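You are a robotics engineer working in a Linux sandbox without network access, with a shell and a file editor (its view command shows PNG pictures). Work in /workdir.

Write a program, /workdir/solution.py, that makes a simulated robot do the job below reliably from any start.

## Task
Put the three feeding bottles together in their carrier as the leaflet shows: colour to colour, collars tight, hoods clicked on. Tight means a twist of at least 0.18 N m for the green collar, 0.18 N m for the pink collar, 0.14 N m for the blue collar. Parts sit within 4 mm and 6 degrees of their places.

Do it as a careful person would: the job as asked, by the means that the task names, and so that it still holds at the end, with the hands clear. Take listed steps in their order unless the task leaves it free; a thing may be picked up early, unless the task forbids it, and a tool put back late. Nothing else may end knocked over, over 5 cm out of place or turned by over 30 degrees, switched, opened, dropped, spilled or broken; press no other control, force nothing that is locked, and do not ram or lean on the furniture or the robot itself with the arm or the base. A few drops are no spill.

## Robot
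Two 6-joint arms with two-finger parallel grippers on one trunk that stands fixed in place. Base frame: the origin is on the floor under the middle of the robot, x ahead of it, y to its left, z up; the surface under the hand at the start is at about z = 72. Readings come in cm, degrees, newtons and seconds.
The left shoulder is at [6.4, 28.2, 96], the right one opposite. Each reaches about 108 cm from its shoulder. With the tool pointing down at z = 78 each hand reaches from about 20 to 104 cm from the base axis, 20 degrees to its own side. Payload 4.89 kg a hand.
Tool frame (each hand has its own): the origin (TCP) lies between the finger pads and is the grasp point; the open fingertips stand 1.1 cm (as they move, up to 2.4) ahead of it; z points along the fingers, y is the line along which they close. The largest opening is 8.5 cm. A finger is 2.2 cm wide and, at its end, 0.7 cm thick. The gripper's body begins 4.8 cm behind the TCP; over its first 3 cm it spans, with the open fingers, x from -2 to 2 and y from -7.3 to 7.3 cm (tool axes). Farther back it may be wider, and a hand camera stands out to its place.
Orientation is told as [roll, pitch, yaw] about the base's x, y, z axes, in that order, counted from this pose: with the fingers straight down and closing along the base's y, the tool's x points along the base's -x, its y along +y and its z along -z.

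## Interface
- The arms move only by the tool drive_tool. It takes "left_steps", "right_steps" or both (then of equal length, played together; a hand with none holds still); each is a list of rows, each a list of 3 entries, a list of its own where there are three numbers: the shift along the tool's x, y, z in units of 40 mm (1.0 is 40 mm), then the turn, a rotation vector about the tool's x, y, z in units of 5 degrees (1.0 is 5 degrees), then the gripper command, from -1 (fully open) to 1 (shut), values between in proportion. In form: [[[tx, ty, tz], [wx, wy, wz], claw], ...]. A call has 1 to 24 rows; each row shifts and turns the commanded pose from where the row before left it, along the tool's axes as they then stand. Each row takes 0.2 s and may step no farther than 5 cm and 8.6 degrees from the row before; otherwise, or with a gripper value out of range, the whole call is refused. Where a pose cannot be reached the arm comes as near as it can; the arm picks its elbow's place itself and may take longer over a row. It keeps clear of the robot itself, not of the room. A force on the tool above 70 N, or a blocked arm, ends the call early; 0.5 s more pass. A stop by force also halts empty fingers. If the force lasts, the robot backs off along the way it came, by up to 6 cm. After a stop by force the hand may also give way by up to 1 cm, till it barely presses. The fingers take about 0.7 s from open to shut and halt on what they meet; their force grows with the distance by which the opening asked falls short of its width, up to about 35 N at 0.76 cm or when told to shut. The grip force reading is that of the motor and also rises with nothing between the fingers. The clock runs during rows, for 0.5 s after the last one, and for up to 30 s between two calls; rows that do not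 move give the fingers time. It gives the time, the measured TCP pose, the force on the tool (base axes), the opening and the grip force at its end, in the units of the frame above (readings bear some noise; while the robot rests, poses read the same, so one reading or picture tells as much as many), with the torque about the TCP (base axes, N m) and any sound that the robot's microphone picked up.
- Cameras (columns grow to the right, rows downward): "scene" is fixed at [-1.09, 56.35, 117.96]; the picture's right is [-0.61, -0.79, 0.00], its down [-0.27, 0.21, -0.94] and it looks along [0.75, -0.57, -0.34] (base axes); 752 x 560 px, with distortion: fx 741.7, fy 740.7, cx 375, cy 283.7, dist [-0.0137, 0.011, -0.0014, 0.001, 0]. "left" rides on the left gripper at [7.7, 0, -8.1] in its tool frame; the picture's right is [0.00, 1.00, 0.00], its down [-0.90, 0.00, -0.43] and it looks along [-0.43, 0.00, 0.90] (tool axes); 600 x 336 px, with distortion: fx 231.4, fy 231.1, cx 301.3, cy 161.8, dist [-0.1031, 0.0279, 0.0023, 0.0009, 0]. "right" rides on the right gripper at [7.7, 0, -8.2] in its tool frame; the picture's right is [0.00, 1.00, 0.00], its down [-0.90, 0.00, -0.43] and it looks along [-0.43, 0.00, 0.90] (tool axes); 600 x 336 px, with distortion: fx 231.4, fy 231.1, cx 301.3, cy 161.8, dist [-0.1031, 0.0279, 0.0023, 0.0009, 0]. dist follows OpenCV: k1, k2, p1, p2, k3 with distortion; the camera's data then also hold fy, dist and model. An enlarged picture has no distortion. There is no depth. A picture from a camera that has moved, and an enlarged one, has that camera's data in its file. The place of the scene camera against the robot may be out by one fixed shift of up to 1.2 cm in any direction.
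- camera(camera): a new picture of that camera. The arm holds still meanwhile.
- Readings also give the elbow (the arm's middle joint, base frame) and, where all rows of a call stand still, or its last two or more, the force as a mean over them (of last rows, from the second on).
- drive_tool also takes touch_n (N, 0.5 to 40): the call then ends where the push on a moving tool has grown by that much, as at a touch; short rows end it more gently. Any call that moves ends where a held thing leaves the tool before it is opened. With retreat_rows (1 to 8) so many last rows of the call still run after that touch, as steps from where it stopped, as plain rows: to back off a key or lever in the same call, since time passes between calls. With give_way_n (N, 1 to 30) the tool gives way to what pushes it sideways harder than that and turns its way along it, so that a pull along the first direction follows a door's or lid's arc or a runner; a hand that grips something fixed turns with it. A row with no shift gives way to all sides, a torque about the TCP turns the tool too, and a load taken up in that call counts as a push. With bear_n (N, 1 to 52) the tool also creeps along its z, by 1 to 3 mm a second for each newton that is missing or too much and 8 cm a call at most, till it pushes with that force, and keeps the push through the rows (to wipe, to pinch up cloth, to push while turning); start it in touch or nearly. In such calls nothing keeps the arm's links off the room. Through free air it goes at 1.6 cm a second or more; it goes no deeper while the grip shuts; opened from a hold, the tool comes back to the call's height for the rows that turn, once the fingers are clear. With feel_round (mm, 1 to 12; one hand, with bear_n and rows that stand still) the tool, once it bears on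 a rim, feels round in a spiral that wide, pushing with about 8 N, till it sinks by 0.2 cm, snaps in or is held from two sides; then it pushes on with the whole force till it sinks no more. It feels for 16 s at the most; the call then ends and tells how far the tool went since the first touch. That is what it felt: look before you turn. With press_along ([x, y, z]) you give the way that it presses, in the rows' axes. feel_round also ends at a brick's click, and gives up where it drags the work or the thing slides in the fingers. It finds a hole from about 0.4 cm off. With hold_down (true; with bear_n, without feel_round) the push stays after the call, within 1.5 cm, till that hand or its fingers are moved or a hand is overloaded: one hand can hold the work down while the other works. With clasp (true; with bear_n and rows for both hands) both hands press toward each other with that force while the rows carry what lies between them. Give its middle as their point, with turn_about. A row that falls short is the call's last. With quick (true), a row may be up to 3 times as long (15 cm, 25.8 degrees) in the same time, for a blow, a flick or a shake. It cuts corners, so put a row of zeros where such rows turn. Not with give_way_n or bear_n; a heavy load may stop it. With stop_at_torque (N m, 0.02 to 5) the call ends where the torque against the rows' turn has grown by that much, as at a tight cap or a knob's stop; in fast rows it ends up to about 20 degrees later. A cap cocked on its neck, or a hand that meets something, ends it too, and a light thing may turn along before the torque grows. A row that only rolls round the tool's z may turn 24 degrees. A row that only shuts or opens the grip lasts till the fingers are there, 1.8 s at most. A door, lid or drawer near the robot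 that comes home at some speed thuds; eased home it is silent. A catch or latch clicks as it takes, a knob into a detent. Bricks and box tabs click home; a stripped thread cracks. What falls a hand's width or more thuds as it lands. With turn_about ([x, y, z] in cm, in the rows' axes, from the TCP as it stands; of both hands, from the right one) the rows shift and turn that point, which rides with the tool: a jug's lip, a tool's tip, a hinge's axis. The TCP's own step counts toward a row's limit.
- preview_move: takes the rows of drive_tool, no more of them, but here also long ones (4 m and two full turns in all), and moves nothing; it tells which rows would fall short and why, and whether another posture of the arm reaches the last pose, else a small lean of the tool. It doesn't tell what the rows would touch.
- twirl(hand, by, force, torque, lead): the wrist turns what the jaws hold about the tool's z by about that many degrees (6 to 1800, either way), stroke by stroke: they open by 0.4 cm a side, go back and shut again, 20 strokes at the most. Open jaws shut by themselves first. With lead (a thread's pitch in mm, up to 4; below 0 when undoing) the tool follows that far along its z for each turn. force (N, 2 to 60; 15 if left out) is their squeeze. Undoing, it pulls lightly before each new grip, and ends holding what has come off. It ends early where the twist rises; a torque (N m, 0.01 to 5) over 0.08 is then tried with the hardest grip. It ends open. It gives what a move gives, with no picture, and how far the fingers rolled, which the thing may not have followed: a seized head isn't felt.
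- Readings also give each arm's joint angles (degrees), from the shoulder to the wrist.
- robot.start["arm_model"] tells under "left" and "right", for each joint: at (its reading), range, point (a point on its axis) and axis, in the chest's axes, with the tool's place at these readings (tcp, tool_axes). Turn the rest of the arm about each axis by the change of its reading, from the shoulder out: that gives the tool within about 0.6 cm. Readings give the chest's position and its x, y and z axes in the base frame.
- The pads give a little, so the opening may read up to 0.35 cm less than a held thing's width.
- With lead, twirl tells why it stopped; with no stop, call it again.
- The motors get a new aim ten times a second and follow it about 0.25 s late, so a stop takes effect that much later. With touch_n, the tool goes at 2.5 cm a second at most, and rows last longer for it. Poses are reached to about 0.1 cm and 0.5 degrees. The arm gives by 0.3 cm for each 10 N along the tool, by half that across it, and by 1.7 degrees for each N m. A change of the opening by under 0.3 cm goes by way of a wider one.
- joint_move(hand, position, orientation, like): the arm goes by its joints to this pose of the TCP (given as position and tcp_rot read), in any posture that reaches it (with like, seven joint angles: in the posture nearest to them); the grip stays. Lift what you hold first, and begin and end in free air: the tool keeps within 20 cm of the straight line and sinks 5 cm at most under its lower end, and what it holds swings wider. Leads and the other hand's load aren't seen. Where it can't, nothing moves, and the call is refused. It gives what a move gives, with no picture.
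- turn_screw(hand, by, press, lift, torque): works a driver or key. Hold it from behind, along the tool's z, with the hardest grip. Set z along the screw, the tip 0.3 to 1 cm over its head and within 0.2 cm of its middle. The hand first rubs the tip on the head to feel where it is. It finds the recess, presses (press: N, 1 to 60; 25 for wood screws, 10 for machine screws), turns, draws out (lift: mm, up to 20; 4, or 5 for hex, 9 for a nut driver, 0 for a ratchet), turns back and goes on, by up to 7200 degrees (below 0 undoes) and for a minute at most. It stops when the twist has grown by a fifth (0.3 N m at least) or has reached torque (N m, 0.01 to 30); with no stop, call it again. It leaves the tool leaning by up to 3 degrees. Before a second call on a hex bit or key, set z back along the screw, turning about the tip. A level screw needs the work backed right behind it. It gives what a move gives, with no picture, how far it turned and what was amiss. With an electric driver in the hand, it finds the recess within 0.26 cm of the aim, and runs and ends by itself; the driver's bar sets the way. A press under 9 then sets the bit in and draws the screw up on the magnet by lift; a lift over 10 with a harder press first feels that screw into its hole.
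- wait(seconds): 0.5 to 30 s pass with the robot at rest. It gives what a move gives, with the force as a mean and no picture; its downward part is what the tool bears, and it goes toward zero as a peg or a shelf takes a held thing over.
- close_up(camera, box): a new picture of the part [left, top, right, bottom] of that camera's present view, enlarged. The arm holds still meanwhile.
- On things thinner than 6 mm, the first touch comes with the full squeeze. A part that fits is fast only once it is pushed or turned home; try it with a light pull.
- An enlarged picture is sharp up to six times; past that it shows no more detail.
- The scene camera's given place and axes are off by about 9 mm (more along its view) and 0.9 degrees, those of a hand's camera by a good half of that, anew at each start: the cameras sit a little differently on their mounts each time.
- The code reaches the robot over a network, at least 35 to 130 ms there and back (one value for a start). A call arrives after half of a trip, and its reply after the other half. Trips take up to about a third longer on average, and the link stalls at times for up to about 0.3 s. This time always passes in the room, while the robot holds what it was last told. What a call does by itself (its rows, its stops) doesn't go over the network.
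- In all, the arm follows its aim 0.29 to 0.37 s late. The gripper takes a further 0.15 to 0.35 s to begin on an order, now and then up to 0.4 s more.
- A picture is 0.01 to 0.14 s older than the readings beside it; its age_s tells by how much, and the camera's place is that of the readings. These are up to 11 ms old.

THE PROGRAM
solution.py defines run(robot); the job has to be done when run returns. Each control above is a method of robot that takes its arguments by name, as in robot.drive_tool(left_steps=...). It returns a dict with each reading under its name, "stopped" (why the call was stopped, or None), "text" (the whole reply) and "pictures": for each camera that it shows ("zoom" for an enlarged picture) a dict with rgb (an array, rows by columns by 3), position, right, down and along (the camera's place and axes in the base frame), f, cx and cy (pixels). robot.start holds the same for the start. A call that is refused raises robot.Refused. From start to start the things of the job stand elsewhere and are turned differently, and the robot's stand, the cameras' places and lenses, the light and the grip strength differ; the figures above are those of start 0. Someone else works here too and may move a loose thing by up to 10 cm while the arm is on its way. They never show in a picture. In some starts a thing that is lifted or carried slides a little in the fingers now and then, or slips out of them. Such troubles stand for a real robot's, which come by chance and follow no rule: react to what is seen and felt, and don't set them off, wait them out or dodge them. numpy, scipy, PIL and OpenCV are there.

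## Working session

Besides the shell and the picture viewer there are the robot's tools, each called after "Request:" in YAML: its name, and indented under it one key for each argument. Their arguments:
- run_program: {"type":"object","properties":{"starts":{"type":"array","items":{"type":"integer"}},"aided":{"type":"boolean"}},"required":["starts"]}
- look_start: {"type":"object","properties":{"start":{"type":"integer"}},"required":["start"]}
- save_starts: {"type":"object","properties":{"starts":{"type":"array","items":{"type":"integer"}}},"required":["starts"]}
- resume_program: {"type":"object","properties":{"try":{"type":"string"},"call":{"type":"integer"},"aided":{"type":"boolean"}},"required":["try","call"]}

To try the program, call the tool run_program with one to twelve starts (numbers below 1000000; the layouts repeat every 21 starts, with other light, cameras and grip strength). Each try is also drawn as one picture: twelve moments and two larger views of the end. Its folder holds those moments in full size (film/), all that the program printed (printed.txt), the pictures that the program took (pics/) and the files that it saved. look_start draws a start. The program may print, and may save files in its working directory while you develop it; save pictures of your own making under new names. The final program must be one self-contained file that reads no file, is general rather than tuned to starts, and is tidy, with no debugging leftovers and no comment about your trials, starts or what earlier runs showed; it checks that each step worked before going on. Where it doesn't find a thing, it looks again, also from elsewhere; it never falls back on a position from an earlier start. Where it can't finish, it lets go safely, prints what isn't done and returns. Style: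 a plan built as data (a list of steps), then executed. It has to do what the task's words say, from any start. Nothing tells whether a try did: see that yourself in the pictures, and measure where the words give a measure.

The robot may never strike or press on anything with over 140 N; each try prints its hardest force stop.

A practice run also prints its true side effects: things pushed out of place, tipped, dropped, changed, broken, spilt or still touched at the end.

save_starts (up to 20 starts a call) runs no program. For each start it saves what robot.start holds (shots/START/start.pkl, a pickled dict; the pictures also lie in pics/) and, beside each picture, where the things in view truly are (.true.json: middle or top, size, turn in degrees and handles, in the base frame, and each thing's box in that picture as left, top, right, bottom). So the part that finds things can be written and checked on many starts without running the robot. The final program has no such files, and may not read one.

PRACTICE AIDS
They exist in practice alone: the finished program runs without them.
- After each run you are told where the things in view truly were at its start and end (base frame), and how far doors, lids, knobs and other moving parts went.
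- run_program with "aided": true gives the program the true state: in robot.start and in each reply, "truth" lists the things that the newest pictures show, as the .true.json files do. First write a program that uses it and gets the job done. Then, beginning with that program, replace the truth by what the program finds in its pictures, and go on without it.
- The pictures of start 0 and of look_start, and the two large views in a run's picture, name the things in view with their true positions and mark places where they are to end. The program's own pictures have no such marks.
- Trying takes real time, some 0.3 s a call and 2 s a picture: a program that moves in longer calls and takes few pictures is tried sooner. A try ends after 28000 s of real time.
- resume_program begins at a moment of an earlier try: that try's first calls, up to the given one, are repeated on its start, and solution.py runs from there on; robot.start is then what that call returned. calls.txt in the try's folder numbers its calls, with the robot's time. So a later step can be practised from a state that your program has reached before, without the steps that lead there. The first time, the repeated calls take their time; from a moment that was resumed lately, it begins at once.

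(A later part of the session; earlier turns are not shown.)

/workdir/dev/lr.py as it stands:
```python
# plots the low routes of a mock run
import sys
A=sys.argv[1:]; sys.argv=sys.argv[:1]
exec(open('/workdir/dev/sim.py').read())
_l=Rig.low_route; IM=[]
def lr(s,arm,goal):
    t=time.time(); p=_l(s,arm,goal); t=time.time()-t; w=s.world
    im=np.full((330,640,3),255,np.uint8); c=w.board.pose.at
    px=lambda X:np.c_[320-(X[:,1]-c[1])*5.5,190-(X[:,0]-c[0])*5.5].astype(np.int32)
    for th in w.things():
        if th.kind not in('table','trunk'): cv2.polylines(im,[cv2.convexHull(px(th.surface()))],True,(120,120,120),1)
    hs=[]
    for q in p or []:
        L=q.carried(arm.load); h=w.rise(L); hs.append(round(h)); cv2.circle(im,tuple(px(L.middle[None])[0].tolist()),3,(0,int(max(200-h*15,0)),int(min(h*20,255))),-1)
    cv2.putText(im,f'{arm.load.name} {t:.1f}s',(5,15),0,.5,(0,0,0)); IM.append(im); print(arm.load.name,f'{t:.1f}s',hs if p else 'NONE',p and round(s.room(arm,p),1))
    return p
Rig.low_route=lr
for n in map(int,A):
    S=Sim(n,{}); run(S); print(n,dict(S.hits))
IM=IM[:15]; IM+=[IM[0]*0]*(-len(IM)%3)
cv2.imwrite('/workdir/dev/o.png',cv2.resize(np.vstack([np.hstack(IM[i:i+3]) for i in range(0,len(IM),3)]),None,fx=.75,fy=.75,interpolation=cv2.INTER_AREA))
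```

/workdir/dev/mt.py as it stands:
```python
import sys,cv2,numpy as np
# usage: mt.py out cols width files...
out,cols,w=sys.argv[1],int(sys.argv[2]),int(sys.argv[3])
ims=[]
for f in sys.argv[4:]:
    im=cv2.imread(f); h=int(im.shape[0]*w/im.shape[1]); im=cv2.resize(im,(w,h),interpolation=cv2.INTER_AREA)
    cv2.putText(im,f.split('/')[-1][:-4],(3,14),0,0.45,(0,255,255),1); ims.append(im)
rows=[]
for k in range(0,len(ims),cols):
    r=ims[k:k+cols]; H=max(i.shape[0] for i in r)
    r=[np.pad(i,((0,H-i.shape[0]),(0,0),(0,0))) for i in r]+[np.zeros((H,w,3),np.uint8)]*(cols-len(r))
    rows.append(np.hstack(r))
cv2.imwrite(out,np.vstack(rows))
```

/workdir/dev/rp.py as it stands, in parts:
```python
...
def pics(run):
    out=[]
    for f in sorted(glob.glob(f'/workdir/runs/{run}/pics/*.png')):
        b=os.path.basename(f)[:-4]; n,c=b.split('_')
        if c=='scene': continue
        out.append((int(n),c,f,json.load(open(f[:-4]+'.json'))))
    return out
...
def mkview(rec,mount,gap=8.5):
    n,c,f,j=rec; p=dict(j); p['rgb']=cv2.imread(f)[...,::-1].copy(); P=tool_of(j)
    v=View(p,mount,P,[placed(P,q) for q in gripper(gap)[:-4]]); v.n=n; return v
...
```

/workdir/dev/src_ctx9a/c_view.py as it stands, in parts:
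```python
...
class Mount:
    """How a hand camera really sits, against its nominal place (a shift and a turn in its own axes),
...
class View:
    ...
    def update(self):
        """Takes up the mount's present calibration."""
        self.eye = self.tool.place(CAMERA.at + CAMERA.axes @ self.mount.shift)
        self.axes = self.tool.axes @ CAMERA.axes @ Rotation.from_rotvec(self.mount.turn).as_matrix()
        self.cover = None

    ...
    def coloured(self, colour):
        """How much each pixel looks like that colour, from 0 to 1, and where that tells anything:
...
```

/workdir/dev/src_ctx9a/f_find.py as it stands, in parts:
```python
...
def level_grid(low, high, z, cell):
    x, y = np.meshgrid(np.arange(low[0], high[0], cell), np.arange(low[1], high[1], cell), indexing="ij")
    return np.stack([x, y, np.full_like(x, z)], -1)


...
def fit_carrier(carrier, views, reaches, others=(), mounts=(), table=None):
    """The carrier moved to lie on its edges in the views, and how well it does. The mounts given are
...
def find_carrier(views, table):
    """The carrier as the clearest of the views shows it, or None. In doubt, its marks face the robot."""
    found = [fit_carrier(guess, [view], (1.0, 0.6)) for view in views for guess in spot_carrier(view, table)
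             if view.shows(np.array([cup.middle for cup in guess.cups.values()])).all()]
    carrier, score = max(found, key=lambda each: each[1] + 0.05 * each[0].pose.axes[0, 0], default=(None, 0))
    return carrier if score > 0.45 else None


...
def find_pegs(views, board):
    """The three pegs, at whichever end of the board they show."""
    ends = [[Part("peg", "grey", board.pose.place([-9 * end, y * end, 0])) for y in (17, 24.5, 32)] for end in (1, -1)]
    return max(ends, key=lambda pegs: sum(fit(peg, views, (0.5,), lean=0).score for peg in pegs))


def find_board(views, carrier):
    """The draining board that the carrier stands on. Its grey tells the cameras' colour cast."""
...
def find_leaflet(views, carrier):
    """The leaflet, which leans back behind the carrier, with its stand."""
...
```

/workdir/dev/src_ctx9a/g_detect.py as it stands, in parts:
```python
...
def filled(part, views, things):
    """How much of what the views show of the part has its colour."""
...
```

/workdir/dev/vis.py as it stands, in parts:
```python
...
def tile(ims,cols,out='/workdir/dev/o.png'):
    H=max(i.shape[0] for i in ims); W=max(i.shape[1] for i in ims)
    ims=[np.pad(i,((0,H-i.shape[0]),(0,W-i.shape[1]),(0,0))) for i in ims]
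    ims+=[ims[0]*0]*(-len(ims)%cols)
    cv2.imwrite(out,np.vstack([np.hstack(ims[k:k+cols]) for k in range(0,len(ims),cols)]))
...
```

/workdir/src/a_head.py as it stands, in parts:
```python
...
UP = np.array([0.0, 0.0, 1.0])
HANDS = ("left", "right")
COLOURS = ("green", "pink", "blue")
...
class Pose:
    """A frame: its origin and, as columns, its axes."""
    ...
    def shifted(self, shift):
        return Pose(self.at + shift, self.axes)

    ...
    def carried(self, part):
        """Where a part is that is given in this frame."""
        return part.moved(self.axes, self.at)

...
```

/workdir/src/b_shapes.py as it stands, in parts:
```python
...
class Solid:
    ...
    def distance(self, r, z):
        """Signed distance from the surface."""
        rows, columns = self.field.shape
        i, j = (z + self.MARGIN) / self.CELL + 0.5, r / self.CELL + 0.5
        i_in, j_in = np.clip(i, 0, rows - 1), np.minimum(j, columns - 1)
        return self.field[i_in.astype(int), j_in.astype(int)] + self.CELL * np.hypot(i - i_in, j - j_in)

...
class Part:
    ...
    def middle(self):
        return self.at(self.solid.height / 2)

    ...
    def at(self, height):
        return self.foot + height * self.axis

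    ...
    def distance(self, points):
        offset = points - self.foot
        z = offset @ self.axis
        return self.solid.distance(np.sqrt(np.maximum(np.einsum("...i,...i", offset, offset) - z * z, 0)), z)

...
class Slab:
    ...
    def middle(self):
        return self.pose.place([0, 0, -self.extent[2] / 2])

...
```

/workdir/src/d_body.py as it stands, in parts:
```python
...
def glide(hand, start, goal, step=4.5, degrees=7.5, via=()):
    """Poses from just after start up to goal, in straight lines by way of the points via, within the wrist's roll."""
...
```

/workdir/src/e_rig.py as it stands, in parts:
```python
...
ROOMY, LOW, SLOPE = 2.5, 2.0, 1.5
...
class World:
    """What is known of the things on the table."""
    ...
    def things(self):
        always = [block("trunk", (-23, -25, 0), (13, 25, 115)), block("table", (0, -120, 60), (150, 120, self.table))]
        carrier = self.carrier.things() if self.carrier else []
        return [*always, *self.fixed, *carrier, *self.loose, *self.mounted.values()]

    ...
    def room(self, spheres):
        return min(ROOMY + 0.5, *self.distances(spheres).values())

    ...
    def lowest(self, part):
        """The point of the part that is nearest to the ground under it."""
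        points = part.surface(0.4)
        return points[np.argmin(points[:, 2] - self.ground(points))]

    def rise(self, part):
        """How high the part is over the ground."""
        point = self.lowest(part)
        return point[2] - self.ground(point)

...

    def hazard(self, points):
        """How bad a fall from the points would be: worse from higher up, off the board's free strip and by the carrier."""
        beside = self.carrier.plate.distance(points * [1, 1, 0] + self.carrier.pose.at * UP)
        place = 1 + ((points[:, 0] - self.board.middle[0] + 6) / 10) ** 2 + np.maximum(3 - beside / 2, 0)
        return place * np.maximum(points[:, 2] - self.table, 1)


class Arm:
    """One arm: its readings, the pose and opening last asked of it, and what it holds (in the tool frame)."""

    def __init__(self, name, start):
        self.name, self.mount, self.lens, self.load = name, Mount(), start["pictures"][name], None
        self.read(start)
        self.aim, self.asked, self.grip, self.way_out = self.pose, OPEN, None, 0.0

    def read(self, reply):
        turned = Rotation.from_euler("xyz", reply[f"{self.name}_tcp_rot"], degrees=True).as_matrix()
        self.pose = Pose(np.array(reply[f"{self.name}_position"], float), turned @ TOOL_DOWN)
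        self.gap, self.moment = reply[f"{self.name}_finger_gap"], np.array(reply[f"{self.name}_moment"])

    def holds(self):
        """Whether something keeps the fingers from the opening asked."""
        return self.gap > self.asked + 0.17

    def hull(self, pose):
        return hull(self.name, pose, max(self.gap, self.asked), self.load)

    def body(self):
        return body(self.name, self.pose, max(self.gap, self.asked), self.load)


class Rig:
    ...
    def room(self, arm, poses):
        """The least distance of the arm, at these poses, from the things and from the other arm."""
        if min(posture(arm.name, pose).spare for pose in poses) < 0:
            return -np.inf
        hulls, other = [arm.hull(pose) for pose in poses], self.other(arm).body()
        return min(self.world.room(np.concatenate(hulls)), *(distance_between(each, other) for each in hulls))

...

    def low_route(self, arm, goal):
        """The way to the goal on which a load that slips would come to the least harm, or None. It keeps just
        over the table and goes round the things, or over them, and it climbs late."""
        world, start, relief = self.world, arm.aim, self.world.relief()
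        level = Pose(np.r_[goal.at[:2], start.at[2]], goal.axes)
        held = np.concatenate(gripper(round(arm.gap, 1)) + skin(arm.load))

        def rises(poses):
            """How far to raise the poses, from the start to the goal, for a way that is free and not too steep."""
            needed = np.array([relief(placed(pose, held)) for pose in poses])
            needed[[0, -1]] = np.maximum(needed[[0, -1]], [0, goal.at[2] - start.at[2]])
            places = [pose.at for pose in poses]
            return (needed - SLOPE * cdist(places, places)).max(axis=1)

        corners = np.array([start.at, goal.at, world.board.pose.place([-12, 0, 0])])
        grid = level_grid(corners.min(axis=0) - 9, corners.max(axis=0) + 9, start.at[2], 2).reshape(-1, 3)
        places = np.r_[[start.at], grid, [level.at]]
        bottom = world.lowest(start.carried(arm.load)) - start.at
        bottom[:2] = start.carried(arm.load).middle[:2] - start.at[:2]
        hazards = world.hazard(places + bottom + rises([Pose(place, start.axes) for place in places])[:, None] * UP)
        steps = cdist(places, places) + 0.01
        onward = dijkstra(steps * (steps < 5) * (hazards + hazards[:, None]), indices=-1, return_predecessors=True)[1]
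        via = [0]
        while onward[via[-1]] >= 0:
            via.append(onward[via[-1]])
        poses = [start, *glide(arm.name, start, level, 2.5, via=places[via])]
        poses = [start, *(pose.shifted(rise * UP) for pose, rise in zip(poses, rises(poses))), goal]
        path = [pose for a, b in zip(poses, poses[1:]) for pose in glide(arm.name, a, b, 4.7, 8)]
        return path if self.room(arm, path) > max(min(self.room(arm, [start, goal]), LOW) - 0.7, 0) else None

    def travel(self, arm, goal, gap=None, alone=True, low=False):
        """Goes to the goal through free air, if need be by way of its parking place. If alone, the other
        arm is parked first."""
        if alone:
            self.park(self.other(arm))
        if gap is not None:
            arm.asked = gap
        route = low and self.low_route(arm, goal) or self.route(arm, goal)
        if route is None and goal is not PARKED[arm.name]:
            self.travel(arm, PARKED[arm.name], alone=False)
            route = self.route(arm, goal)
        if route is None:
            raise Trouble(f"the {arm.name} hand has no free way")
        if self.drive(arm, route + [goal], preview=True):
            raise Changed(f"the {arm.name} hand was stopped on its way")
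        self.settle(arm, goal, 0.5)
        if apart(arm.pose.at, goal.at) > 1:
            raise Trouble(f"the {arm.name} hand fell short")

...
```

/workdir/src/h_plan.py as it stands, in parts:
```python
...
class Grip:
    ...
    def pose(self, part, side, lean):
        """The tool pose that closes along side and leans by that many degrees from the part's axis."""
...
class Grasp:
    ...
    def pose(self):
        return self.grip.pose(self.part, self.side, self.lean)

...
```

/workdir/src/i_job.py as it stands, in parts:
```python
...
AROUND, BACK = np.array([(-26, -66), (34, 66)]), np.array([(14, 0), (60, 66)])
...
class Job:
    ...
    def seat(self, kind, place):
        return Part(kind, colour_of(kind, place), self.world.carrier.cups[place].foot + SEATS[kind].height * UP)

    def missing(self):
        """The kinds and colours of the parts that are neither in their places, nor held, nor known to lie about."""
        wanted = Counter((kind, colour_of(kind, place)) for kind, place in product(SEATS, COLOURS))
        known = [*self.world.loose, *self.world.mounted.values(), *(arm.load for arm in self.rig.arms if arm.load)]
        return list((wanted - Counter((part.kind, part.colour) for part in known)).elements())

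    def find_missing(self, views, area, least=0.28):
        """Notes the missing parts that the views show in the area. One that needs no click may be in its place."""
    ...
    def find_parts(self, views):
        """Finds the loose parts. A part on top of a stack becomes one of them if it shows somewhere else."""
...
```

View /workdir/dev/o.png

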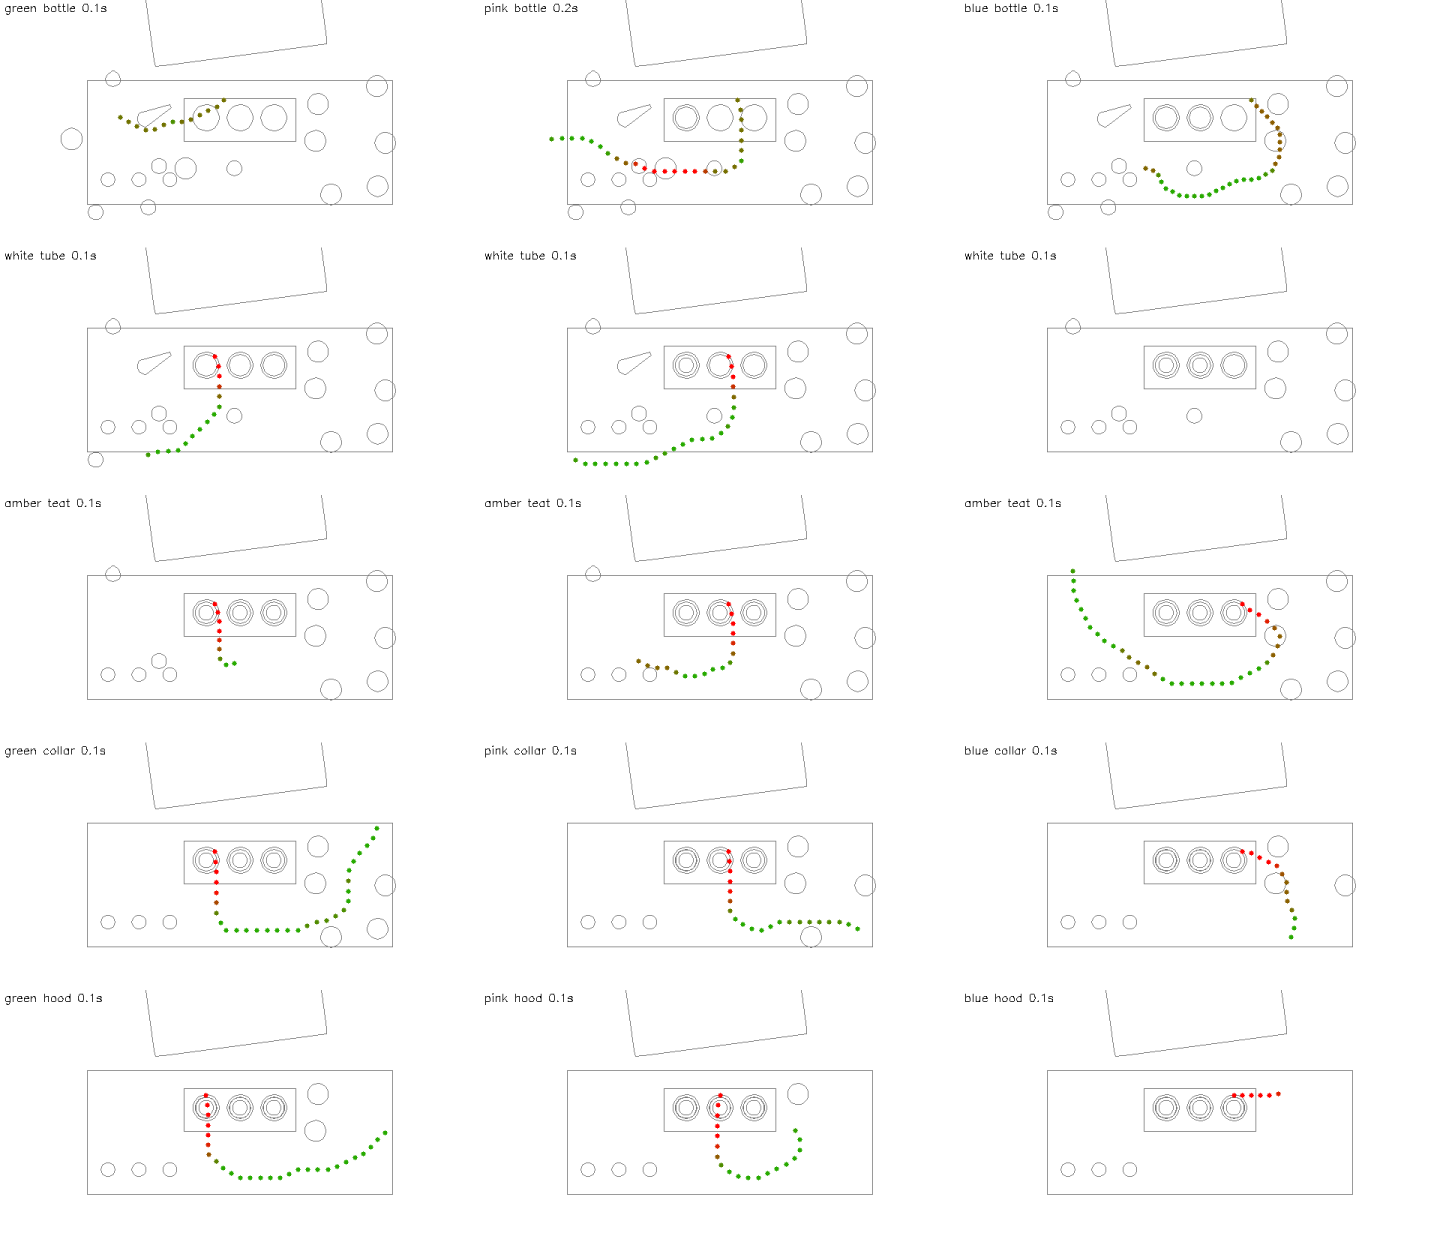

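```bash
cd /workdir && python - <<'E'
exec(open('/workdir/dev/ed.py').read())
s=open('src/e_rig.py').read(); a=s.index('    def low_route'); b=s.index('    def travel')
s=s[:a]+'''    def low_route(self, arm, goal):
        """The way to the goal on which a load that slips would come to the least harm, or None. It keeps just
        over the table, goes round the things or over them, and climbs late."""
        world, start, relief = self.world, arm.aim, self.world.relief()
        level, held, load = Pose(np.r_[goal.at[:2], start.at[2]], goal.axes), arm.hull(start), start.carried(arm.load)

        def rises(places, hulls):
            """How far to raise the hulls, from the start to the goal, for a way that is free and not too steep."""
            needed = np.array([relief(spheres) for spheres in hulls])
            needed[[0, -1]] = np.maximum(needed[[0, -1]], [0, goal.at[2] - start.at[2]])
            return (needed - SLOPE * cdist(places, places)).max(axis=1)

        corners = np.array([start.at, goal.at, world.board.pose.place([-12, 0, 0])])
        grid = level_grid(corners.min(axis=0) - 9, corners.max(axis=0) + 9, start.at[2], 2)
        shifts = np.r_[[start.at], grid.reshape(-1, 3), [level.at]] - start.at
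        raised = shifts + rises(shifts, (held + [*shift, 0] for shift in shifts))[:, None] * UP
        hazards, steps = world.hazard(raised + [*load.middle[:2], world.lowest(load)[2]]), cdist(shifts, shifts) + 0.01
        onward = dijkstra(steps * (steps < 5) * (hazards + hazards[:, None]), indices=-1, return_predecessors=True)[1]
        via = [0]
        while onward[via[-1]] >= 0:
            via.append(onward[via[-1]])
        poses = [start, *glide(arm.name, start, level, 2.5, via=start.at + shifts[via])]
        heights = rises([pose.at for pose in poses], map(arm.hull, poses))
        poses = [start, *(pose.shifted(rise * UP) for pose, rise in zip(poses, heights)), goal]
        path = [pose for a, b in zip(poses, poses[1:]) for pose in glide(arm.name, a, b, 4.7, 8)]
        return path if self.room(arm, path) > max(min(self.room(arm, [start, goal]), LOW) - 0.7, 0) else None

'''+s[b:]
a=s.index('    def hazard'); b=s.index('class Arm')
s=s[:a]+'''    def hazard(self, points):
        """How bad a fall from the points would be: worse from higher up, by the table's edge and by the carrier."""
        back = points[:, 0] - self.board.middle[0] + 7
        beside = self.carrier.plate.distance(points * [1, 1, 0] + self.carrier.pose.at * UP)
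        place = 1 + (back / np.where(back > 0, 12, 4)) ** 2 + np.maximum(3 - beside / 2, 0)
        return place * np.maximum(points[:, 2] - self.table, 1)


'''+s[b:]
open('src/e_rig.py','w').write(s)
E
sed -i 's/print(arm.load.name,f.{t:.1f}s.,hs if p else .NONE.,p and round(s.room(arm,p),1))/print(arm.load.name,f"{t:.1f}s","".join("0123456789abcdefghijklmnopqrstuvwxyz"[min(max(h,0),35)] for h in hs) if p else "NONE",p and round(s.room(arm,p),1))/' dev/lr.py
(OMP_NUM_THREADS=1 python dev/lr.py 0 1 2 3 7 8 11 > /tmp/l1.txt 2>&1 &  OMP_NUM_THREADS=1 python dev/lr.py 4 5 13 14 16 19 > /tmp/l2.txt 2>&1; wait); cat /tmp/l1.txt /tmp/l2.txt | grep -c "s [0-9a-z]"; cat /tmp/l1.txt /tmp/l2.txt | grep "NONE\|{\|Trying"; head -18 /tmp/l2.txt
```

```text
247
0 {}
blue bottle 0.2s NONE None
1 {}
2 {}
3 {}
7 {}
8 {}
11 {}
4 {}
5 {}
13 {}
14 {}
16 {}
19 {}
green bottle 0.1s 566664333333666 2.0
pink bottle 0.2s 322222367bdddddd966636666666 2.0
blue bottle 0.2s 6643666666632222247777777777776 2.0
white tube 0.1s 323777322237aeeee 2.0
white tube 0.1s 3233222222223666322666336aeeee 1.9
white tube 0.2s 22222366666665543222222223579bee 2.0
amber teat 0.1s 2248beffff 2.0
amber teat 0.1s 667752222247beffff 2.0
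amber teat 0.2s 3222222222466652222222222377777aefff 2.0
green collar 0.1s 222222522444432222222259cgiiii 2.0
pink collar 0.1s 223444443222359cgiiii 2.0
blue collar 0.1s 222247778beiiii 2.0
The green collar is tight at 0.43 N m.
The pink collar is tight at 0.43 N m.
The blue collar is tight at 0.37 N m.
green hood 0.1s 22222222222222222248bfiiiii 2.0
pink hood 0.1s 322222222247aehiiiii 2.0
blue hood 0.1s 7beiiiii 2.0
```

```bash
cd /workdir && cat dev/vis.py | head -40; cat > dev/r1.py <<'E'
exec(open('/workdir/dev/rp.py').read())
class FakeJob(Job):
    def __init__(s): s.world=World(); s.fast=set(); s.rig=type('R',(),{'arms':[]})()
def setup(run):
    R=pics(run); M={h:Mount() for h in HANDS}; hand=None; views=[]; zooms=[]; cnt=0
    for r in R[2:]:
        if r[1]!='zoom': hand=r[1]; cnt+=1
        if cnt>17: break
        (zooms if r[1]=='zoom' else views).append(mkview(r,M[hand]))
    c=find_carrier(views[:1],72.0)
    c,score=fit_carrier(c,zooms[:36],(2,1.2,0.7,0.4,0.25,0.2),mounts=list(M.values()),table=72.0)
    for v in views: v.update()
    J=FakeJob(); w=J.world; w.carrier=c; w.table=c.pose.at[2]-1.6; w.board=find_board(views[1:],c); w.fixed=[w.board,*find_pegs(views[1:],w.board),find_leaflet(views[1:],c)]
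    return J,{r[0]:r for r in R if r[0]},M
def show(P): 
    for p in P: print('   ',p.name,p.middle.round(1),'tilt',round(p.tilt),'sc',round(p.score,2),'rise',round(J.world.rise(p),1))
E
cat > dev/r2.py <<'E'
exec(open('/workdir/dev/r1.py').read())
J,R,M=setup('035_start4015'); w=J.world; print(w.carrier.pose.at,w.board.pose.at,w.fixed[-1].pose.at)
for k in [('bottle',c) for c in COLOURS]+[('tube','green')]: w.mounted[k]=J.seat(*k)
V=lambda ns:[mkview(R[n],M[R[n][1]],3.1 if R[n][1]=='left' else 8.5) for n in ns]
near=V([305,308,312,315,320,323,326,329]); J.find_parts(near); show([p for p in w.loose if p.kind=='tube']); print(J.missing())
base=list(w.loose)
for ns,sg in(([335,338,341],1),([346,349,353],-1),([419,422,425],1),([431,434,437],-1),([492,495,498],1),([503,506,509],-1),([544,547,550],1),([555,558,561],-1)):
    w.loose=list(base); J.find_missing(V(ns),BACK*[1,sg]); print(ns); show(w.loose[len(base):])
for f in(.23,.18):
    w.loose=list(base); J.find_missing(near,AROUND,f); print(f); show(w.loose[len(base):])
for n in(357,369,440,448,566,731): print(n,R[n][3]['position'])
E
time python dev/r2.py; cd runs/035_start4015/pics && python /workdir/dev/mt.py /workdir/dev/o.png 3 480 335_left.png 338_left.png 341_left.png 346_right.png 349_right.png 353_right.png
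```

```text
import glob,pickle,json,sys,time
for f in sorted(glob.glob('/workdir/src/*.py')): exec(compile(open(f).read(),f,'exec'))
def draw(view,parts,scale=1,others=False,gain=0.8):
    im=(255*(view.rgb[...,::-1]/255.)**gain).astype(np.uint8)
    im=cv2.resize(im,None,fx=scale,fy=scale,interpolation=cv2.INTER_CUBIC)
    for p in parts:
        X,n,free=p.outline(view.eye); ok=view.shows(X)
        for (u,v),f,o in zip(view.project(X),free,ok):
            if o: cv2.circle(im,(int(((u+.5)*scale-.5)*16),int(((v+.5)*scale-.5)*16)),16,(0,0,255) if f else (0,255,255),-1,cv2.LINE_AA,4)
    return im
def tile(ims,cols,out='/workdir/dev/o.png'):
    H=max(i.shape[0] for i in ims); W=max(i.shape[1] for i in ims)
    ims=[np.pad(i,((0,H-i.shape[0]),(0,W-i.shape[1]),(0,0))) for i in ims]
    ims+=[ims[0]*0]*(-len(ims)%cols)
    cv2.imwrite(out,np.vstack([np.hstack(ims[k:k+cols]) for k in range(0,len(ims),cols)]))
np.set_printoptions(precision=3,suppress=True,linewidth=170)
def truth_parts(T):
    out=[]
    for t in T:
        n=t['name']; k={'bottle':'bottle','tube':'tube','teat':'teat','collar':'collar','hood':'hood'}.get(n.split()[-1])
        if not k: continue
        c={'tube':'white','teat':'amber'}.get(k,n.split()[0])
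        p=Part(k,c,np.array(t['centre'])-[0,0,SOLIDS[k].height/2]); p.t=t
        if t['tilt']==0: p.foot[2]=t['foot_top_z'][0]
        out.append(p)
    return out
def load_survey(s):
    f=sorted(glob.glob(f'/workdir/runs/01[1-3]_start{s}/survey.pkl'))[-1]; D=pickle.load(open(f,'rb')); M={h:Mount() for h in HANDS}; V=[]
    st=pickle.load(open(f'/workdir/shots/{s}/start.pkl','rb')); off={h:st['pictures'][h]['position']-Arm(h,st).pose.place(CAMERA.at) for h in HANDS}
    for d in D['data']:
        p=dict(d['pic']); p['rgb']=cv2.imdecode(p['rgb'],1); P=Pose(*d['pose']).shifted(-off[d['hand']]); v=View(p,M[d['hand']],P,[placed(P,q) for q in gripper(8.5)[:-4]]); v.tag=d['tag']; v.hand=d['hand']; V.append(v)
    T={(t['name'],tuple(np.round(t['centre']))):t for t in D['truth']}
    for f in glob.glob(f'/workdir/shots/{s}/pics/*.true.json'):
        for t in json.load(open(f))['things']: T[(t['name'],tuple(np.round(t['centre'])))]=t
    return V,M,list(T.values())
SV=(0,1,2,3,5,6,7,9,13,16)
def load_cal(s):
    V,M,T=load_survey(s); m,at,ax=pickle.load(open('/workdir/dev/mounts.pkl','rb'))[s]
    for h in HANDS: M[h].shift,M[h].turn=m[h]
    for v in V: v.update()
[59.547  2.088 73.558] [53.537  2.041 72.958] [81.327  2.9   85.208]
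[('tube', 'white'), ('tube', 'white')]
[335, 338, 341]
[346, 349, 353]
    white tube [106.7 -59.6  74.6] tilt 106 sc 0.46 rise 0.0
    white tube [110.5 -64.5  73.3] tilt 81 sc 0.35 rise -0.0
[419, 422, 425]
[431, 434, 437]
[492, 495, 498]
[503, 506, 509]
[544, 547, 550]
    white tube [108.1  66.7  76. ] tilt 144 sc 0.32 rise 0.2
[555, 558, 561]
0.23
0.18
357 [93.06, -47.09, 87.23]
369 [98.02, -58.97, 97.75]
440 [105.52, -42.54, 95.67]
448 [93.7, -30.58, 91.0]
566 [104.09, -32.64, 93.32]
731 [94.45, 73.79, 91.95]
real	0m50.800s
user	1m16.463s
sys	0m0.184s
```

View /workdir/dev/o.png

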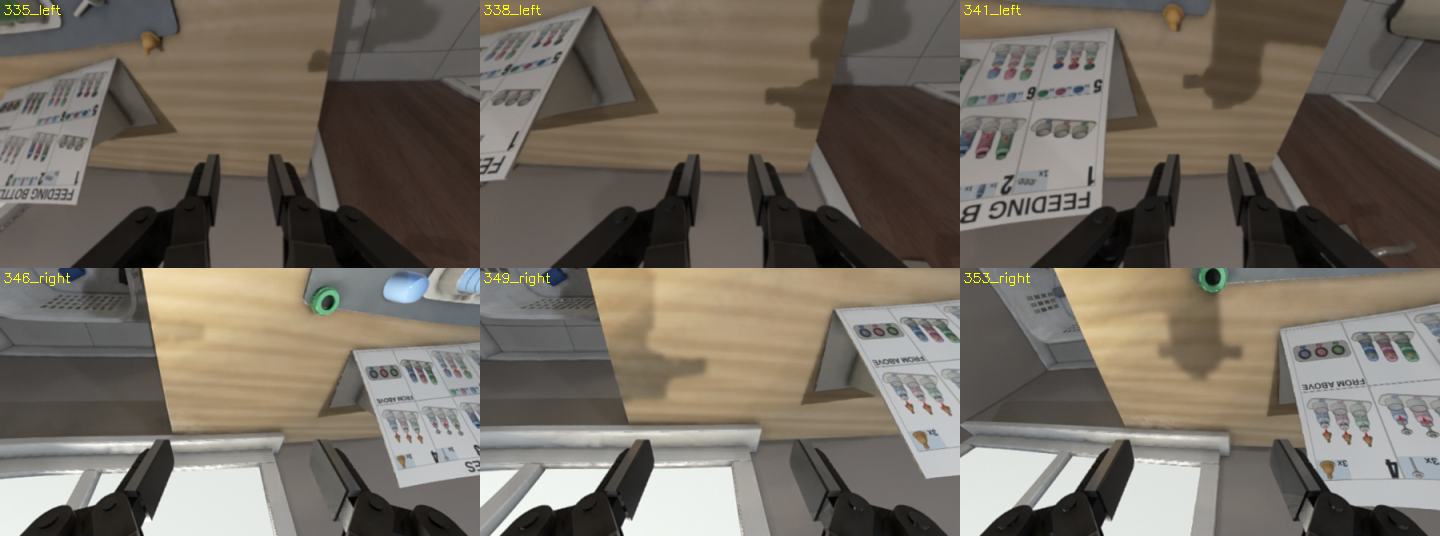

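```bash
cd /workdir && cat > dev/r3.py <<'E'
exec(open('/workdir/dev/r1.py').read())
J,R,M=setup('035_start4015'); w=J.world
for k in [('bottle',c) for c in COLOURS]+[('tube','green')]: w.mounted[k]=J.seat(*k)
V=lambda ns:[mkview(R[n],M[R[n][1]],3.1 if R[n][1]=='left' else 8.5) for n in ns]
near=V([305,308,312,315,320,323,326,329])
_f=fit_loose
def fit_loose(g,*a,**k):
    r=_f(g,*a,**k)
    if g.kind=='tube': print('guess',g.middle.round(1),round(g.tilt),round(g.score,2),'->',r.middle.round(1),round(r.tilt),round(r.score,2),round(filled(r,near,w.things()),2))
    return r
J.find_parts(near); print(J.missing())
ims=[]
for v in near:
    m,t=v.coloured('white'); im=v.rgb[...,::-1].copy(); im[...,2]=np.maximum(im[...,2]*.5,255*m*t); im[...,1]=im[...,1]*.5; im[...,0]=np.where(t,im[...,0]*.5,200); ims.append(im)
tile(ims[:4]+ims[6:],2)
E
time python dev/r3.py
```

```text
guess [ 47.5 -29.5  74.1] 79 0.7 -> [ 48.7 -31.   73.7] 72 0.11 0.45
guess [ 47.  -30.5  74.1] 79 0.69 -> [ 44.6 -31.   74.9] 65 0.09 0.31
guess [ 48.5 -28.   74.1] 79 0.68 -> [ 47.8 -27.4  74.6] 89 0.12 0.72
guess [ 48.5 -31.5  74.1] 79 0.67 -> [ 48.1 -31.9  74.7] 89 0.11 0.2
guess [ 57.  -30.5  74.1] 79 0.62 -> [ 54.6 -31.3  74.4] 75 0.05 0.29
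guess [ 53.5 -27.5  74.1] 79 0.6 -> [ 52.9 -29.2  73.6] 70 0.08 0.2
guess [ 59.  -30.   74.1] 79 0.59 -> [ 58.6 -31.6  75. ] 96 0.11 0.19
guess [ 57.5 -25.5  74.1] 79 0.58 -> [ 56.1 -28.   73.8] 83 0.07 0.47
guess [ 49.5 -24.5  74.1] 79 0.57 -> [ 48.1 -27.4  75. ] 96 0.13 0.7
guess [ 53.  -27.   74.1] 79 0.51 -> [ 52.6 -29.1  73.9] 75 0.08 0.42
guess [ 51.  -25.   77.3] 0 0.49 -> [ 51.2 -26.5  77.3] 0 0.04 0.31
guess [ 55.  -25.5  74.1] 79 0.55 -> [ 54.9 -27.3  75.2] 99 0.07 0.51
guess [ 57.  -25.5  77.3] 0 0.48 -> [ 56.8 -26.6  76.9] 32 0.04 0.35
guess [ 62.5 -30.5  74.1] 79 0.54 -> [ 65.  -31.6  74.3] 79 0.08 0.22
guess [ 47.5 -29.5  74.1] 79 0.7 -> [ 48.7 -31.   73.7] 72 0.11 0.45
guess [ 47.  -30.5  74.1] 79 0.69 -> [ 44.6 -31.   74.9] 65 0.09 0.31
guess [ 48.5 -28.   74.1] 79 0.68 -> [ 47.8 -27.4  74.6] 89 0.12 0.72
guess [ 48.5 -31.5  74.1] 79 0.67 -> [ 48.1 -31.9  74.7] 89 0.11 0.2
guess [ 57.  -30.5  74.1] 79 0.62 -> [ 54.6 -31.3  74.4] 75 0.05 0.29
guess [ 53.5 -27.5  74.1] 79 0.6 -> [ 52.9 -29.2  73.6] 70 0.08 0.2
guess [ 59.  -30.   74.1] 79 0.59 -> [ 58.6 -31.6  75. ] 96 0.11 0.19
guess [ 57.5 -25.5  74.1] 79 0.58 -> [ 56.1 -28.   73.8] 83 0.07 0.47
guess [ 49.5 -24.5  74.1] 79 0.57 -> [ 48.1 -27.4  75. ] 96 0.13 0.7
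guess [ 53.  -27.   74.1] 79 0.51 -> [ 52.6 -29.1  73.9] 75 0.08 0.42
guess [ 51.  -25.   77.3] 0 0.49 -> [ 51.2 -26.5  77.3] 0 0.04 0.31
guess [ 55.  -25.5  74.1] 79 0.55 -> [ 54.9 -27.3  75.2] 99 0.07 0.51
guess [ 57.  -25.5  77.3] 0 0.48 -> [ 56.8 -26.6  76.9] 32 0.04 0.35
guess [ 62.5 -30.5  74.1] 79 0.54 -> [ 65.  -31.6  74.3] 79 0.08 0.22
guess [ 47.5 -30.   74.7] 90 0.68 -> [ 44.6 -29.2  74.8] 91 0.12 0.31
guess [ 48.5 -28.5  76.2] 120 0.67 -> [ 48.  -29.9  76.7] 138 0.13 0.71
guess [ 46.  -30.   77.2] 150 0.66 -> [ 44.8 -30.8  76.7] 136 0.17 0.65
guess [ 47.  -31.5  74.7] 90 0.65 -> [ 44.8 -33.   74.3] 81 0.03 0.06
guess [ 55.  -26.5  76.2] 120 0.59 -> [ 53.3 -28.6  75.2] 97 0.07 0.42
guess [ 57.  -27.   77.2] 150 0.58 -> [ 56.2 -29.3  77. ] 149 0.06 0.45
guess [ 58.5 -29.5  75.2] 90 0.58 -> [ 58.6 -31.9  74.8] 97 0.13 0.19
guess [ 54.  -28.   74.7] 90 0.57 -> [ 53.4 -29.1  73.9] 84 0.08 0.34
guess [ 49.  -25.   74.7] 90 0.57 -> [ 46.8 -27.   76. ] 114 0.1 0.56
guess [59.5  2.1 81.6] 0 0.0 -> [59.2  1.9 81.4] 3 0.01 0.02
guess [59.6 -6.1 81.6] 0 0.0 -> [59.1 -6.2 81.4] 6 0.01 0.01
[('tube', 'white'), ('tube', 'white')]
real	0m22.882s
user	0m33.415s
sys	0m0.140s
```

View /workdir/dev/o.png

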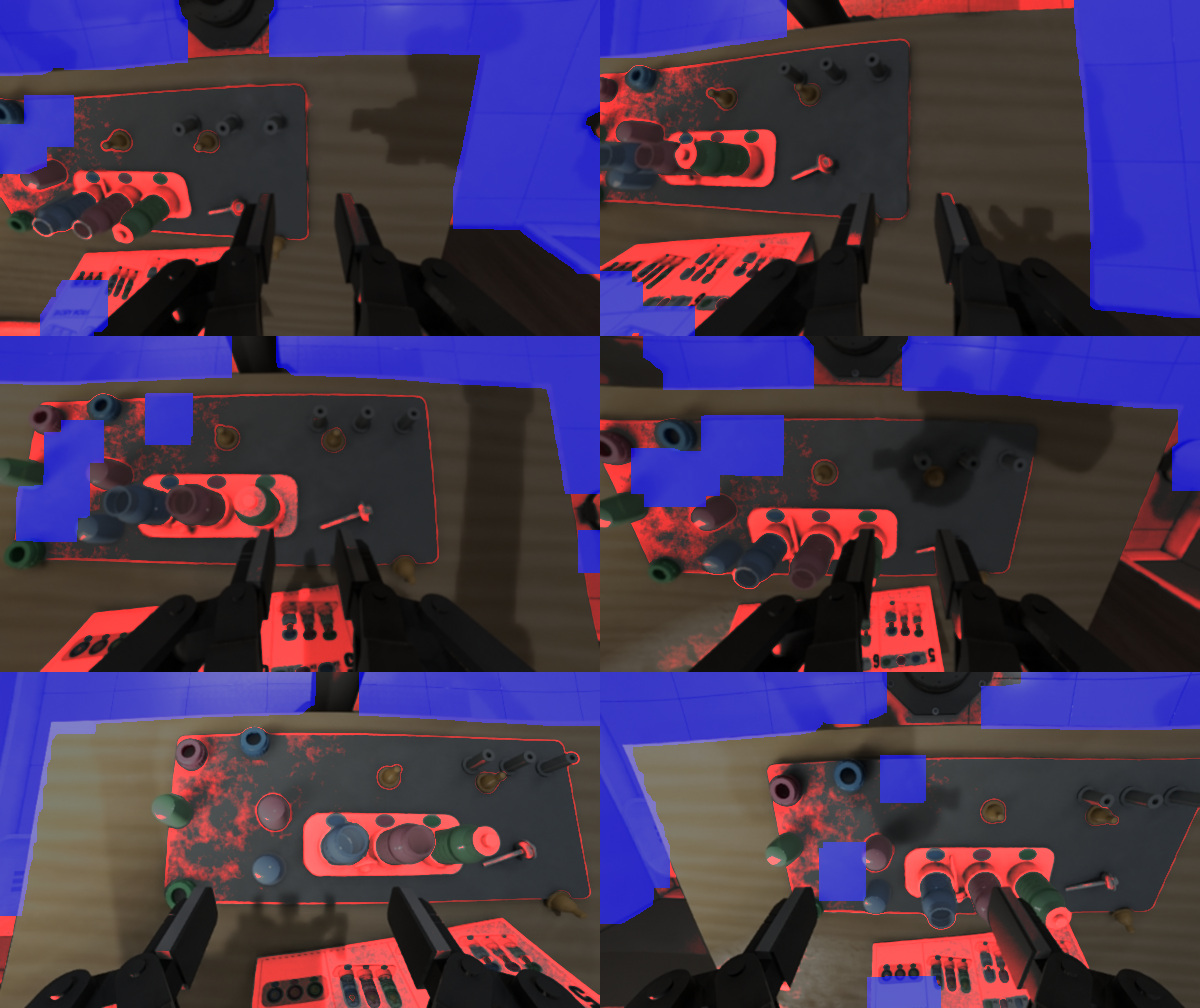

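```bash
cd /workdir && cat dev/c11.py; cat dev/st.py; cat dev/far.py; ls runs/*/fits.pkl | wc -l
```

```text
# re-run find_parts on recorded set-up / survey views
exec(open('/workdir/dev/st.py').read())
for arg in sys.argv[1:]:
    load_run.cache_clear()
    run,n=arg.split(':'); n=int(n); D=load_run(run); first=min(D['states'])
    nxt=first if n==0 else min(k for k in D['states'] if k>n); j=load_state(run,nxt); j.fast=set(); old=list(j.world.loose); nm=len(j.world.mounted)
    R=[r for r in D['all'] if n<r['n']<=nxt and not r['zoom']]
    V=[rec_view(j,r) for r in R]; V=[v for v in V if v.eye[2]>j.world.table+32][-8:] if n==0 else V[:8]
    if n==0: V=[rec_view(j,r) for r in R[-16:]]; V=[v for v in V if v.eye[2]>j.world.table+32]
    tops=[j.world.stack(c)[-1] for c in COLOURS]
    ev=[(p.kind,round(float(filled(p,V,j.world.things())),2),round(fit(p,V,(0.2,),j.world.things(),lean=0).score,2)) for p in tops if p.kind!='cup']
    t=time.time(); j.find_parts(V); m0=j.missing(); j.find_missing(V,AROUND,.25); ev=m0
    d=[min([apart(p.middle,q.middle)+apart(p.axis,q.axis) for q in j.world.loose if q.name==p.name] or [99]) for p in old]
    print(arg,len(V),'found',len(j.world.loose),'of',len(old),'mounted',len(j.world.mounted),nm,'maxd',round(max(d),2),'minsc',round(min(p.score for p in j.world.loose),2),'missing',j.missing(),ev,f'{time.time()-t:.0f}s',flush=True)
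    if max(d)>1:
        for p,e in zip(old,d):
            if e>1: print('  old',p.name,p.middle,round(p.tilt),round(p.score,2),'new',[(q.middle.round(1),round(q.tilt),round(q.score,2)) for q in j.world.loose if q.name==p.name])
        tile([draw(v,j.world.loose,1) for v in V],2,f'/workdir/dev/o_{run[-1]}.png')
# load_state(run,n) -> Job with the state logged before call n
exec(open('/workdir/dev/vis.py').read())
sys.path.insert(0,'/workdir/dev'); from mock import Mock
_d=open('/workdir/dev/dbg.py').read(); exec(_d[_d.index('def fancy'):_d.index('STATES={}')])
@cache
def load_run(run): return pickle.load(open(glob.glob(f'/workdir/runs/{run}*/fits.pkl')[0],'rb'))
def load_state(run,n):
    D=load_run(run); n=max(k for k in D['states'] if k<=n); S=fancy(D['states'][n],{}); j=Job(Mock(0))
    j.world.__dict__.update(S['world'].__dict__); j.__dict__.update(S['job'])
    for a,d,l in zip(j.rig.arms,S['arms'],D['lens']): a.__dict__.update(d); a.lens=l
    return j
def rec_view(j,r):
    p=dict(r['pic']); p['rgb']=cv2.imdecode(p['rgb'],1); return View(p,j.rig.arms[HANDS.index(r['hand'])].mount,Pose(*r['pose']),r['pieces'])


# ---- practice only: put parts at the back of the table, forget them, find and fetch them again
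_free=free_spots; _execute=execute
def execute(job,plan,troubles):
    global free_spots
    job.get_ready(); w=job.world; b=w.board.pose.at; rng=np.random.default_rng(int(b[0]*1000)); moved=[]
    for kind,side,(x,y) in(('bottle',1,(94,34)),('tube',1,(90,52)),('teat',1,(99,44)),('collar',-1,(92,-38)),('hood',-1,(96,-50))):
        def free_spots(world,part):
            for dx in(0,-4,-8):
                for d in rng.permutation(8)*45:
                    t=RESTS[kind][1] if kind in('bottle','tube') else 0; ax=turn(heading(d),t)@UP
                    s=Part(part.kind,part.colour,np.zeros(3),ax); yield s.moved(shift=np.array([x+dx,b[1]+y,w.table])-[*s.middle[:2],s.surface(.2)[:,2].min()])
                    if not t: break
        P=max((p for p in w.loose if p.kind==kind and p.middle[0]<85),key=lambda p:p.middle[1]*side)
        try:
            g=plan_grasp(w,job.rig.arms,[P],list(free_spots(w,P))[::3])
            if g: job.take(g); job.set_aside(g.arm); moved.append(w.loose[-1]); log('FAR',kind,r2(w.loose[-1].middle))
            else: log('FAR none',kind)
        except troubles as t: job.note(t); free_spots=_free; job.get_clear(); job.empty_hands()
    free_spots=_free; job.survey(); log('MISSING',job.missing(),[(p.name,r2(p.middle),round(p.tilt),round(float(p.score),2)) for p in w.loose if p.middle[0]>82])
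    _execute(job,plan,troubles)
wrap(Job,'find_missing',lambda r,v,a,l=.28:f'{a[0]} {l} missing {JOB.missing()} far '+' '.join(f'{p.kind[:2]}{p.score:.2f}' for p in JOB.world.loose if p.middle[0]>84))
65
```

```bash
cd /workdir && mkdir -p /tmp/su && cat > dev/r4.py <<'E'
# caches the set-up of runs: r4.py run...
exec(open('/workdir/dev/r1.py').read())
for run in sys.argv[1:]:
  try:
    J,R,M=setup(run); w=J.world
    ns=[n for n in sorted(R) if R[n][1]!='zoom'][:17][1:]
    V=[mkview(R[n],M[R[n][1]]) for n in ns]; V=[v for v in V if v.eye[2]>w.table+32]
    J.find_parts(V); pickle.dump((w,M,[v.n for v in V]),open(f'/tmp/su/{run}.pkl','wb'))
    print(run,len(V),J.missing(),[round(float(p.score),2) for p in w.loose if p.kind=='tube'],flush=True)
  except Exception as e: print(run,'ERR',repr(e))
E
ls -d runs/02[3-7]_* runs/03[145]_* | xargs -n1 basename > /tmp/runs.txt; wc -l /tmp/runs.txt; export OMP_NUM_THREADS=1; time (cat /tmp/runs.txt | xargs -P2 -n6 python dev/r4.py > /tmp/r4.txt 2>&1); cat /tmp/r4.txt
```

```text
65 /tmp/runs.txt
Still running in the background as job /tmp/bash_jobs.1000/b1a9a025549e (pid 14881).
```

```bash
cd /workdir; cat /tmp/r4.txt; ls /tmp/su | wc -l; ps aux | grep "r4.py" | grep -v grep | wc -l; diff -rq src dev/src_ctx9a; cmp solution.py dev/final_ctx9a.py
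```

```text
023_start10 8 [] [0.63, 0.62, 0.58]
023_start19 8 [] [0.6, 0.54, 0.47]
023_start12 8 [] [0.56, 0.51, 0.46]
023_start6 8 [] [0.47, 0.45, 0.44]
023_start13 8 [] [0.62, 0.59, 0.46]
024_start21 8 [] [0.59, 0.43, 0.4]
023_start15 8 [] [0.52, 0.49, 0.49]
024_start22 8 [] [0.61, 0.61, 0.45]
023_start17 8 [] [0.63, 0.58, 0.41]
024_start23 8 [] [0.6, 0.58, 0.55]
024_start25 8 [] [0.64, 0.53, 0.45]
023_start18 8 [] [0.55, 0.51, 0.47]
024_start26 8 [] [0.65, 0.58, 0.45]
025_start24 8 [] [0.49, 0.45, 0.45]
024_start28 8 [] [0.58, 0.58, 0.56]
025_start27 8 [] [0.44, 0.43, 0.42]
024_start30 8 [] [0.55, 0.47, 0.47]
025_start29 8 [] [0.51, 0.47, 0.45]
024_start36 8 [] [0.5, 0.49, 0.45]
025_start31 8 [] [0.65, 0.62, 0.61]
024_start37 8 [] [0.59, 0.59, 0.49]
025_start32 8 [] [0.58, 0.51, 0.45]
024_start39 8 [] [0.58, 0.52, 0.5]
025_start33 8 [] [0.54, 0.47, 0.45]
025_start38 8 [] [0.63, 0.56, 0.42]
026_start1023 8 [] [0.49, 0.48, 0.47]
025_start49 8 [] [0.58, 0.58, 0.56]
026_start1026 8 [] [0.57, 0.5, 0.5]
026_start1010 8 [] [0.57, 0.53, 0.44]
026_start1027 8 [] [0.61, 0.55, 0.47]
026_start1017 8 [] [0.52, 0.49, 0.42]
026_start20 8 [] [0.63, 0.62, 0.54]
026_start1021 8 [] [0.6, 0.53, 0.44]
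027_start1008 8 [] [0.56, 0.39, 0.39]
026_start1022 8 [] [0.6, 0.59, 0.43]
027_start1009 8 [] [0.64, 0.62, 0.47]
027_start1012 8 [] [0.66, 0.51, 0.46]
031_start3004 8 [] [0.62, 0.59, 0.44]
027_start1013 8 [('tube', 'white')] [0.57, 0.45]
031_start3006 8 [] [0.46, 0.45, 0.43]
027_start1014 8 [] [0.57, 0.55, 0.54]
031_start3008 8 [] [0.67, 0.58, 0.44]
027_start1018 8 [] [0.61, 0.6, 0.58]
031_start3010 8 [] [0.6, 0.58, 0.57]
031_start3012 8 [] [0.52, 0.5, 0.49]
027_start1020 8 [] [0.52, 0.42, 0.41]
031_start3014 8 [] [0.59, 0.56, 0.41]
027_start1024 8 [] [0.58, 0.58, 0.48]
031_start3016 8 [] [0.57, 0.57, 0.46]
034_start3019 8 [] [0.59, 0.56, 0.48]
034_start3021 8 [] [0.56, 0.51, 0.48]
034_start3007 8 [] [0.65, 0.49, 0.47]
034_start3023 8 [] [0.62, 0.6, 0.52]
034_start3009 8 [] [0.49, 0.47, 0.47]
034_start3013 8 [] [0.57, 0.55, 0.55]
035_start4011 8 [] [0.58, 0.48, 0.44]
034_start3015 8 [] [0.55, 0.45, 0.44]
035_start4012 8 [] [0.63, 0.55, 0.41]
034_start3017 8 [] [0.57, 0.57, 0.44]
035_start4013 8 [] [0.58, 0.58, 0.46]
035_start4014 8 [] [0.47, 0.46, 0.44]
035_start4015 8 [('tube', 'white'), ('tube', 'white')] [0.45]
035_start4016 8 [] [0.68, 0.65, 0.53]
035_start4017 8 [] [0.51, 0.5, 0.49]
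035_start4018 8 [] [0.59, 0.56, 0.5]
65
0
Files src/a_head.py and dev/src_ctx9a/a_head.py differ
Files src/b_shapes.py and dev/src_ctx9a/b_shapes.py differ
Files src/d_body.py and dev/src_ctx9a/d_body.py differ
Files src/e_rig.py and dev/src_ctx9a/e_rig.py differ
Files src/h_plan.py and dev/src_ctx9a/h_plan.py differ
Files src/i_job.py and dev/src_ctx9a/i_job.py differ
```

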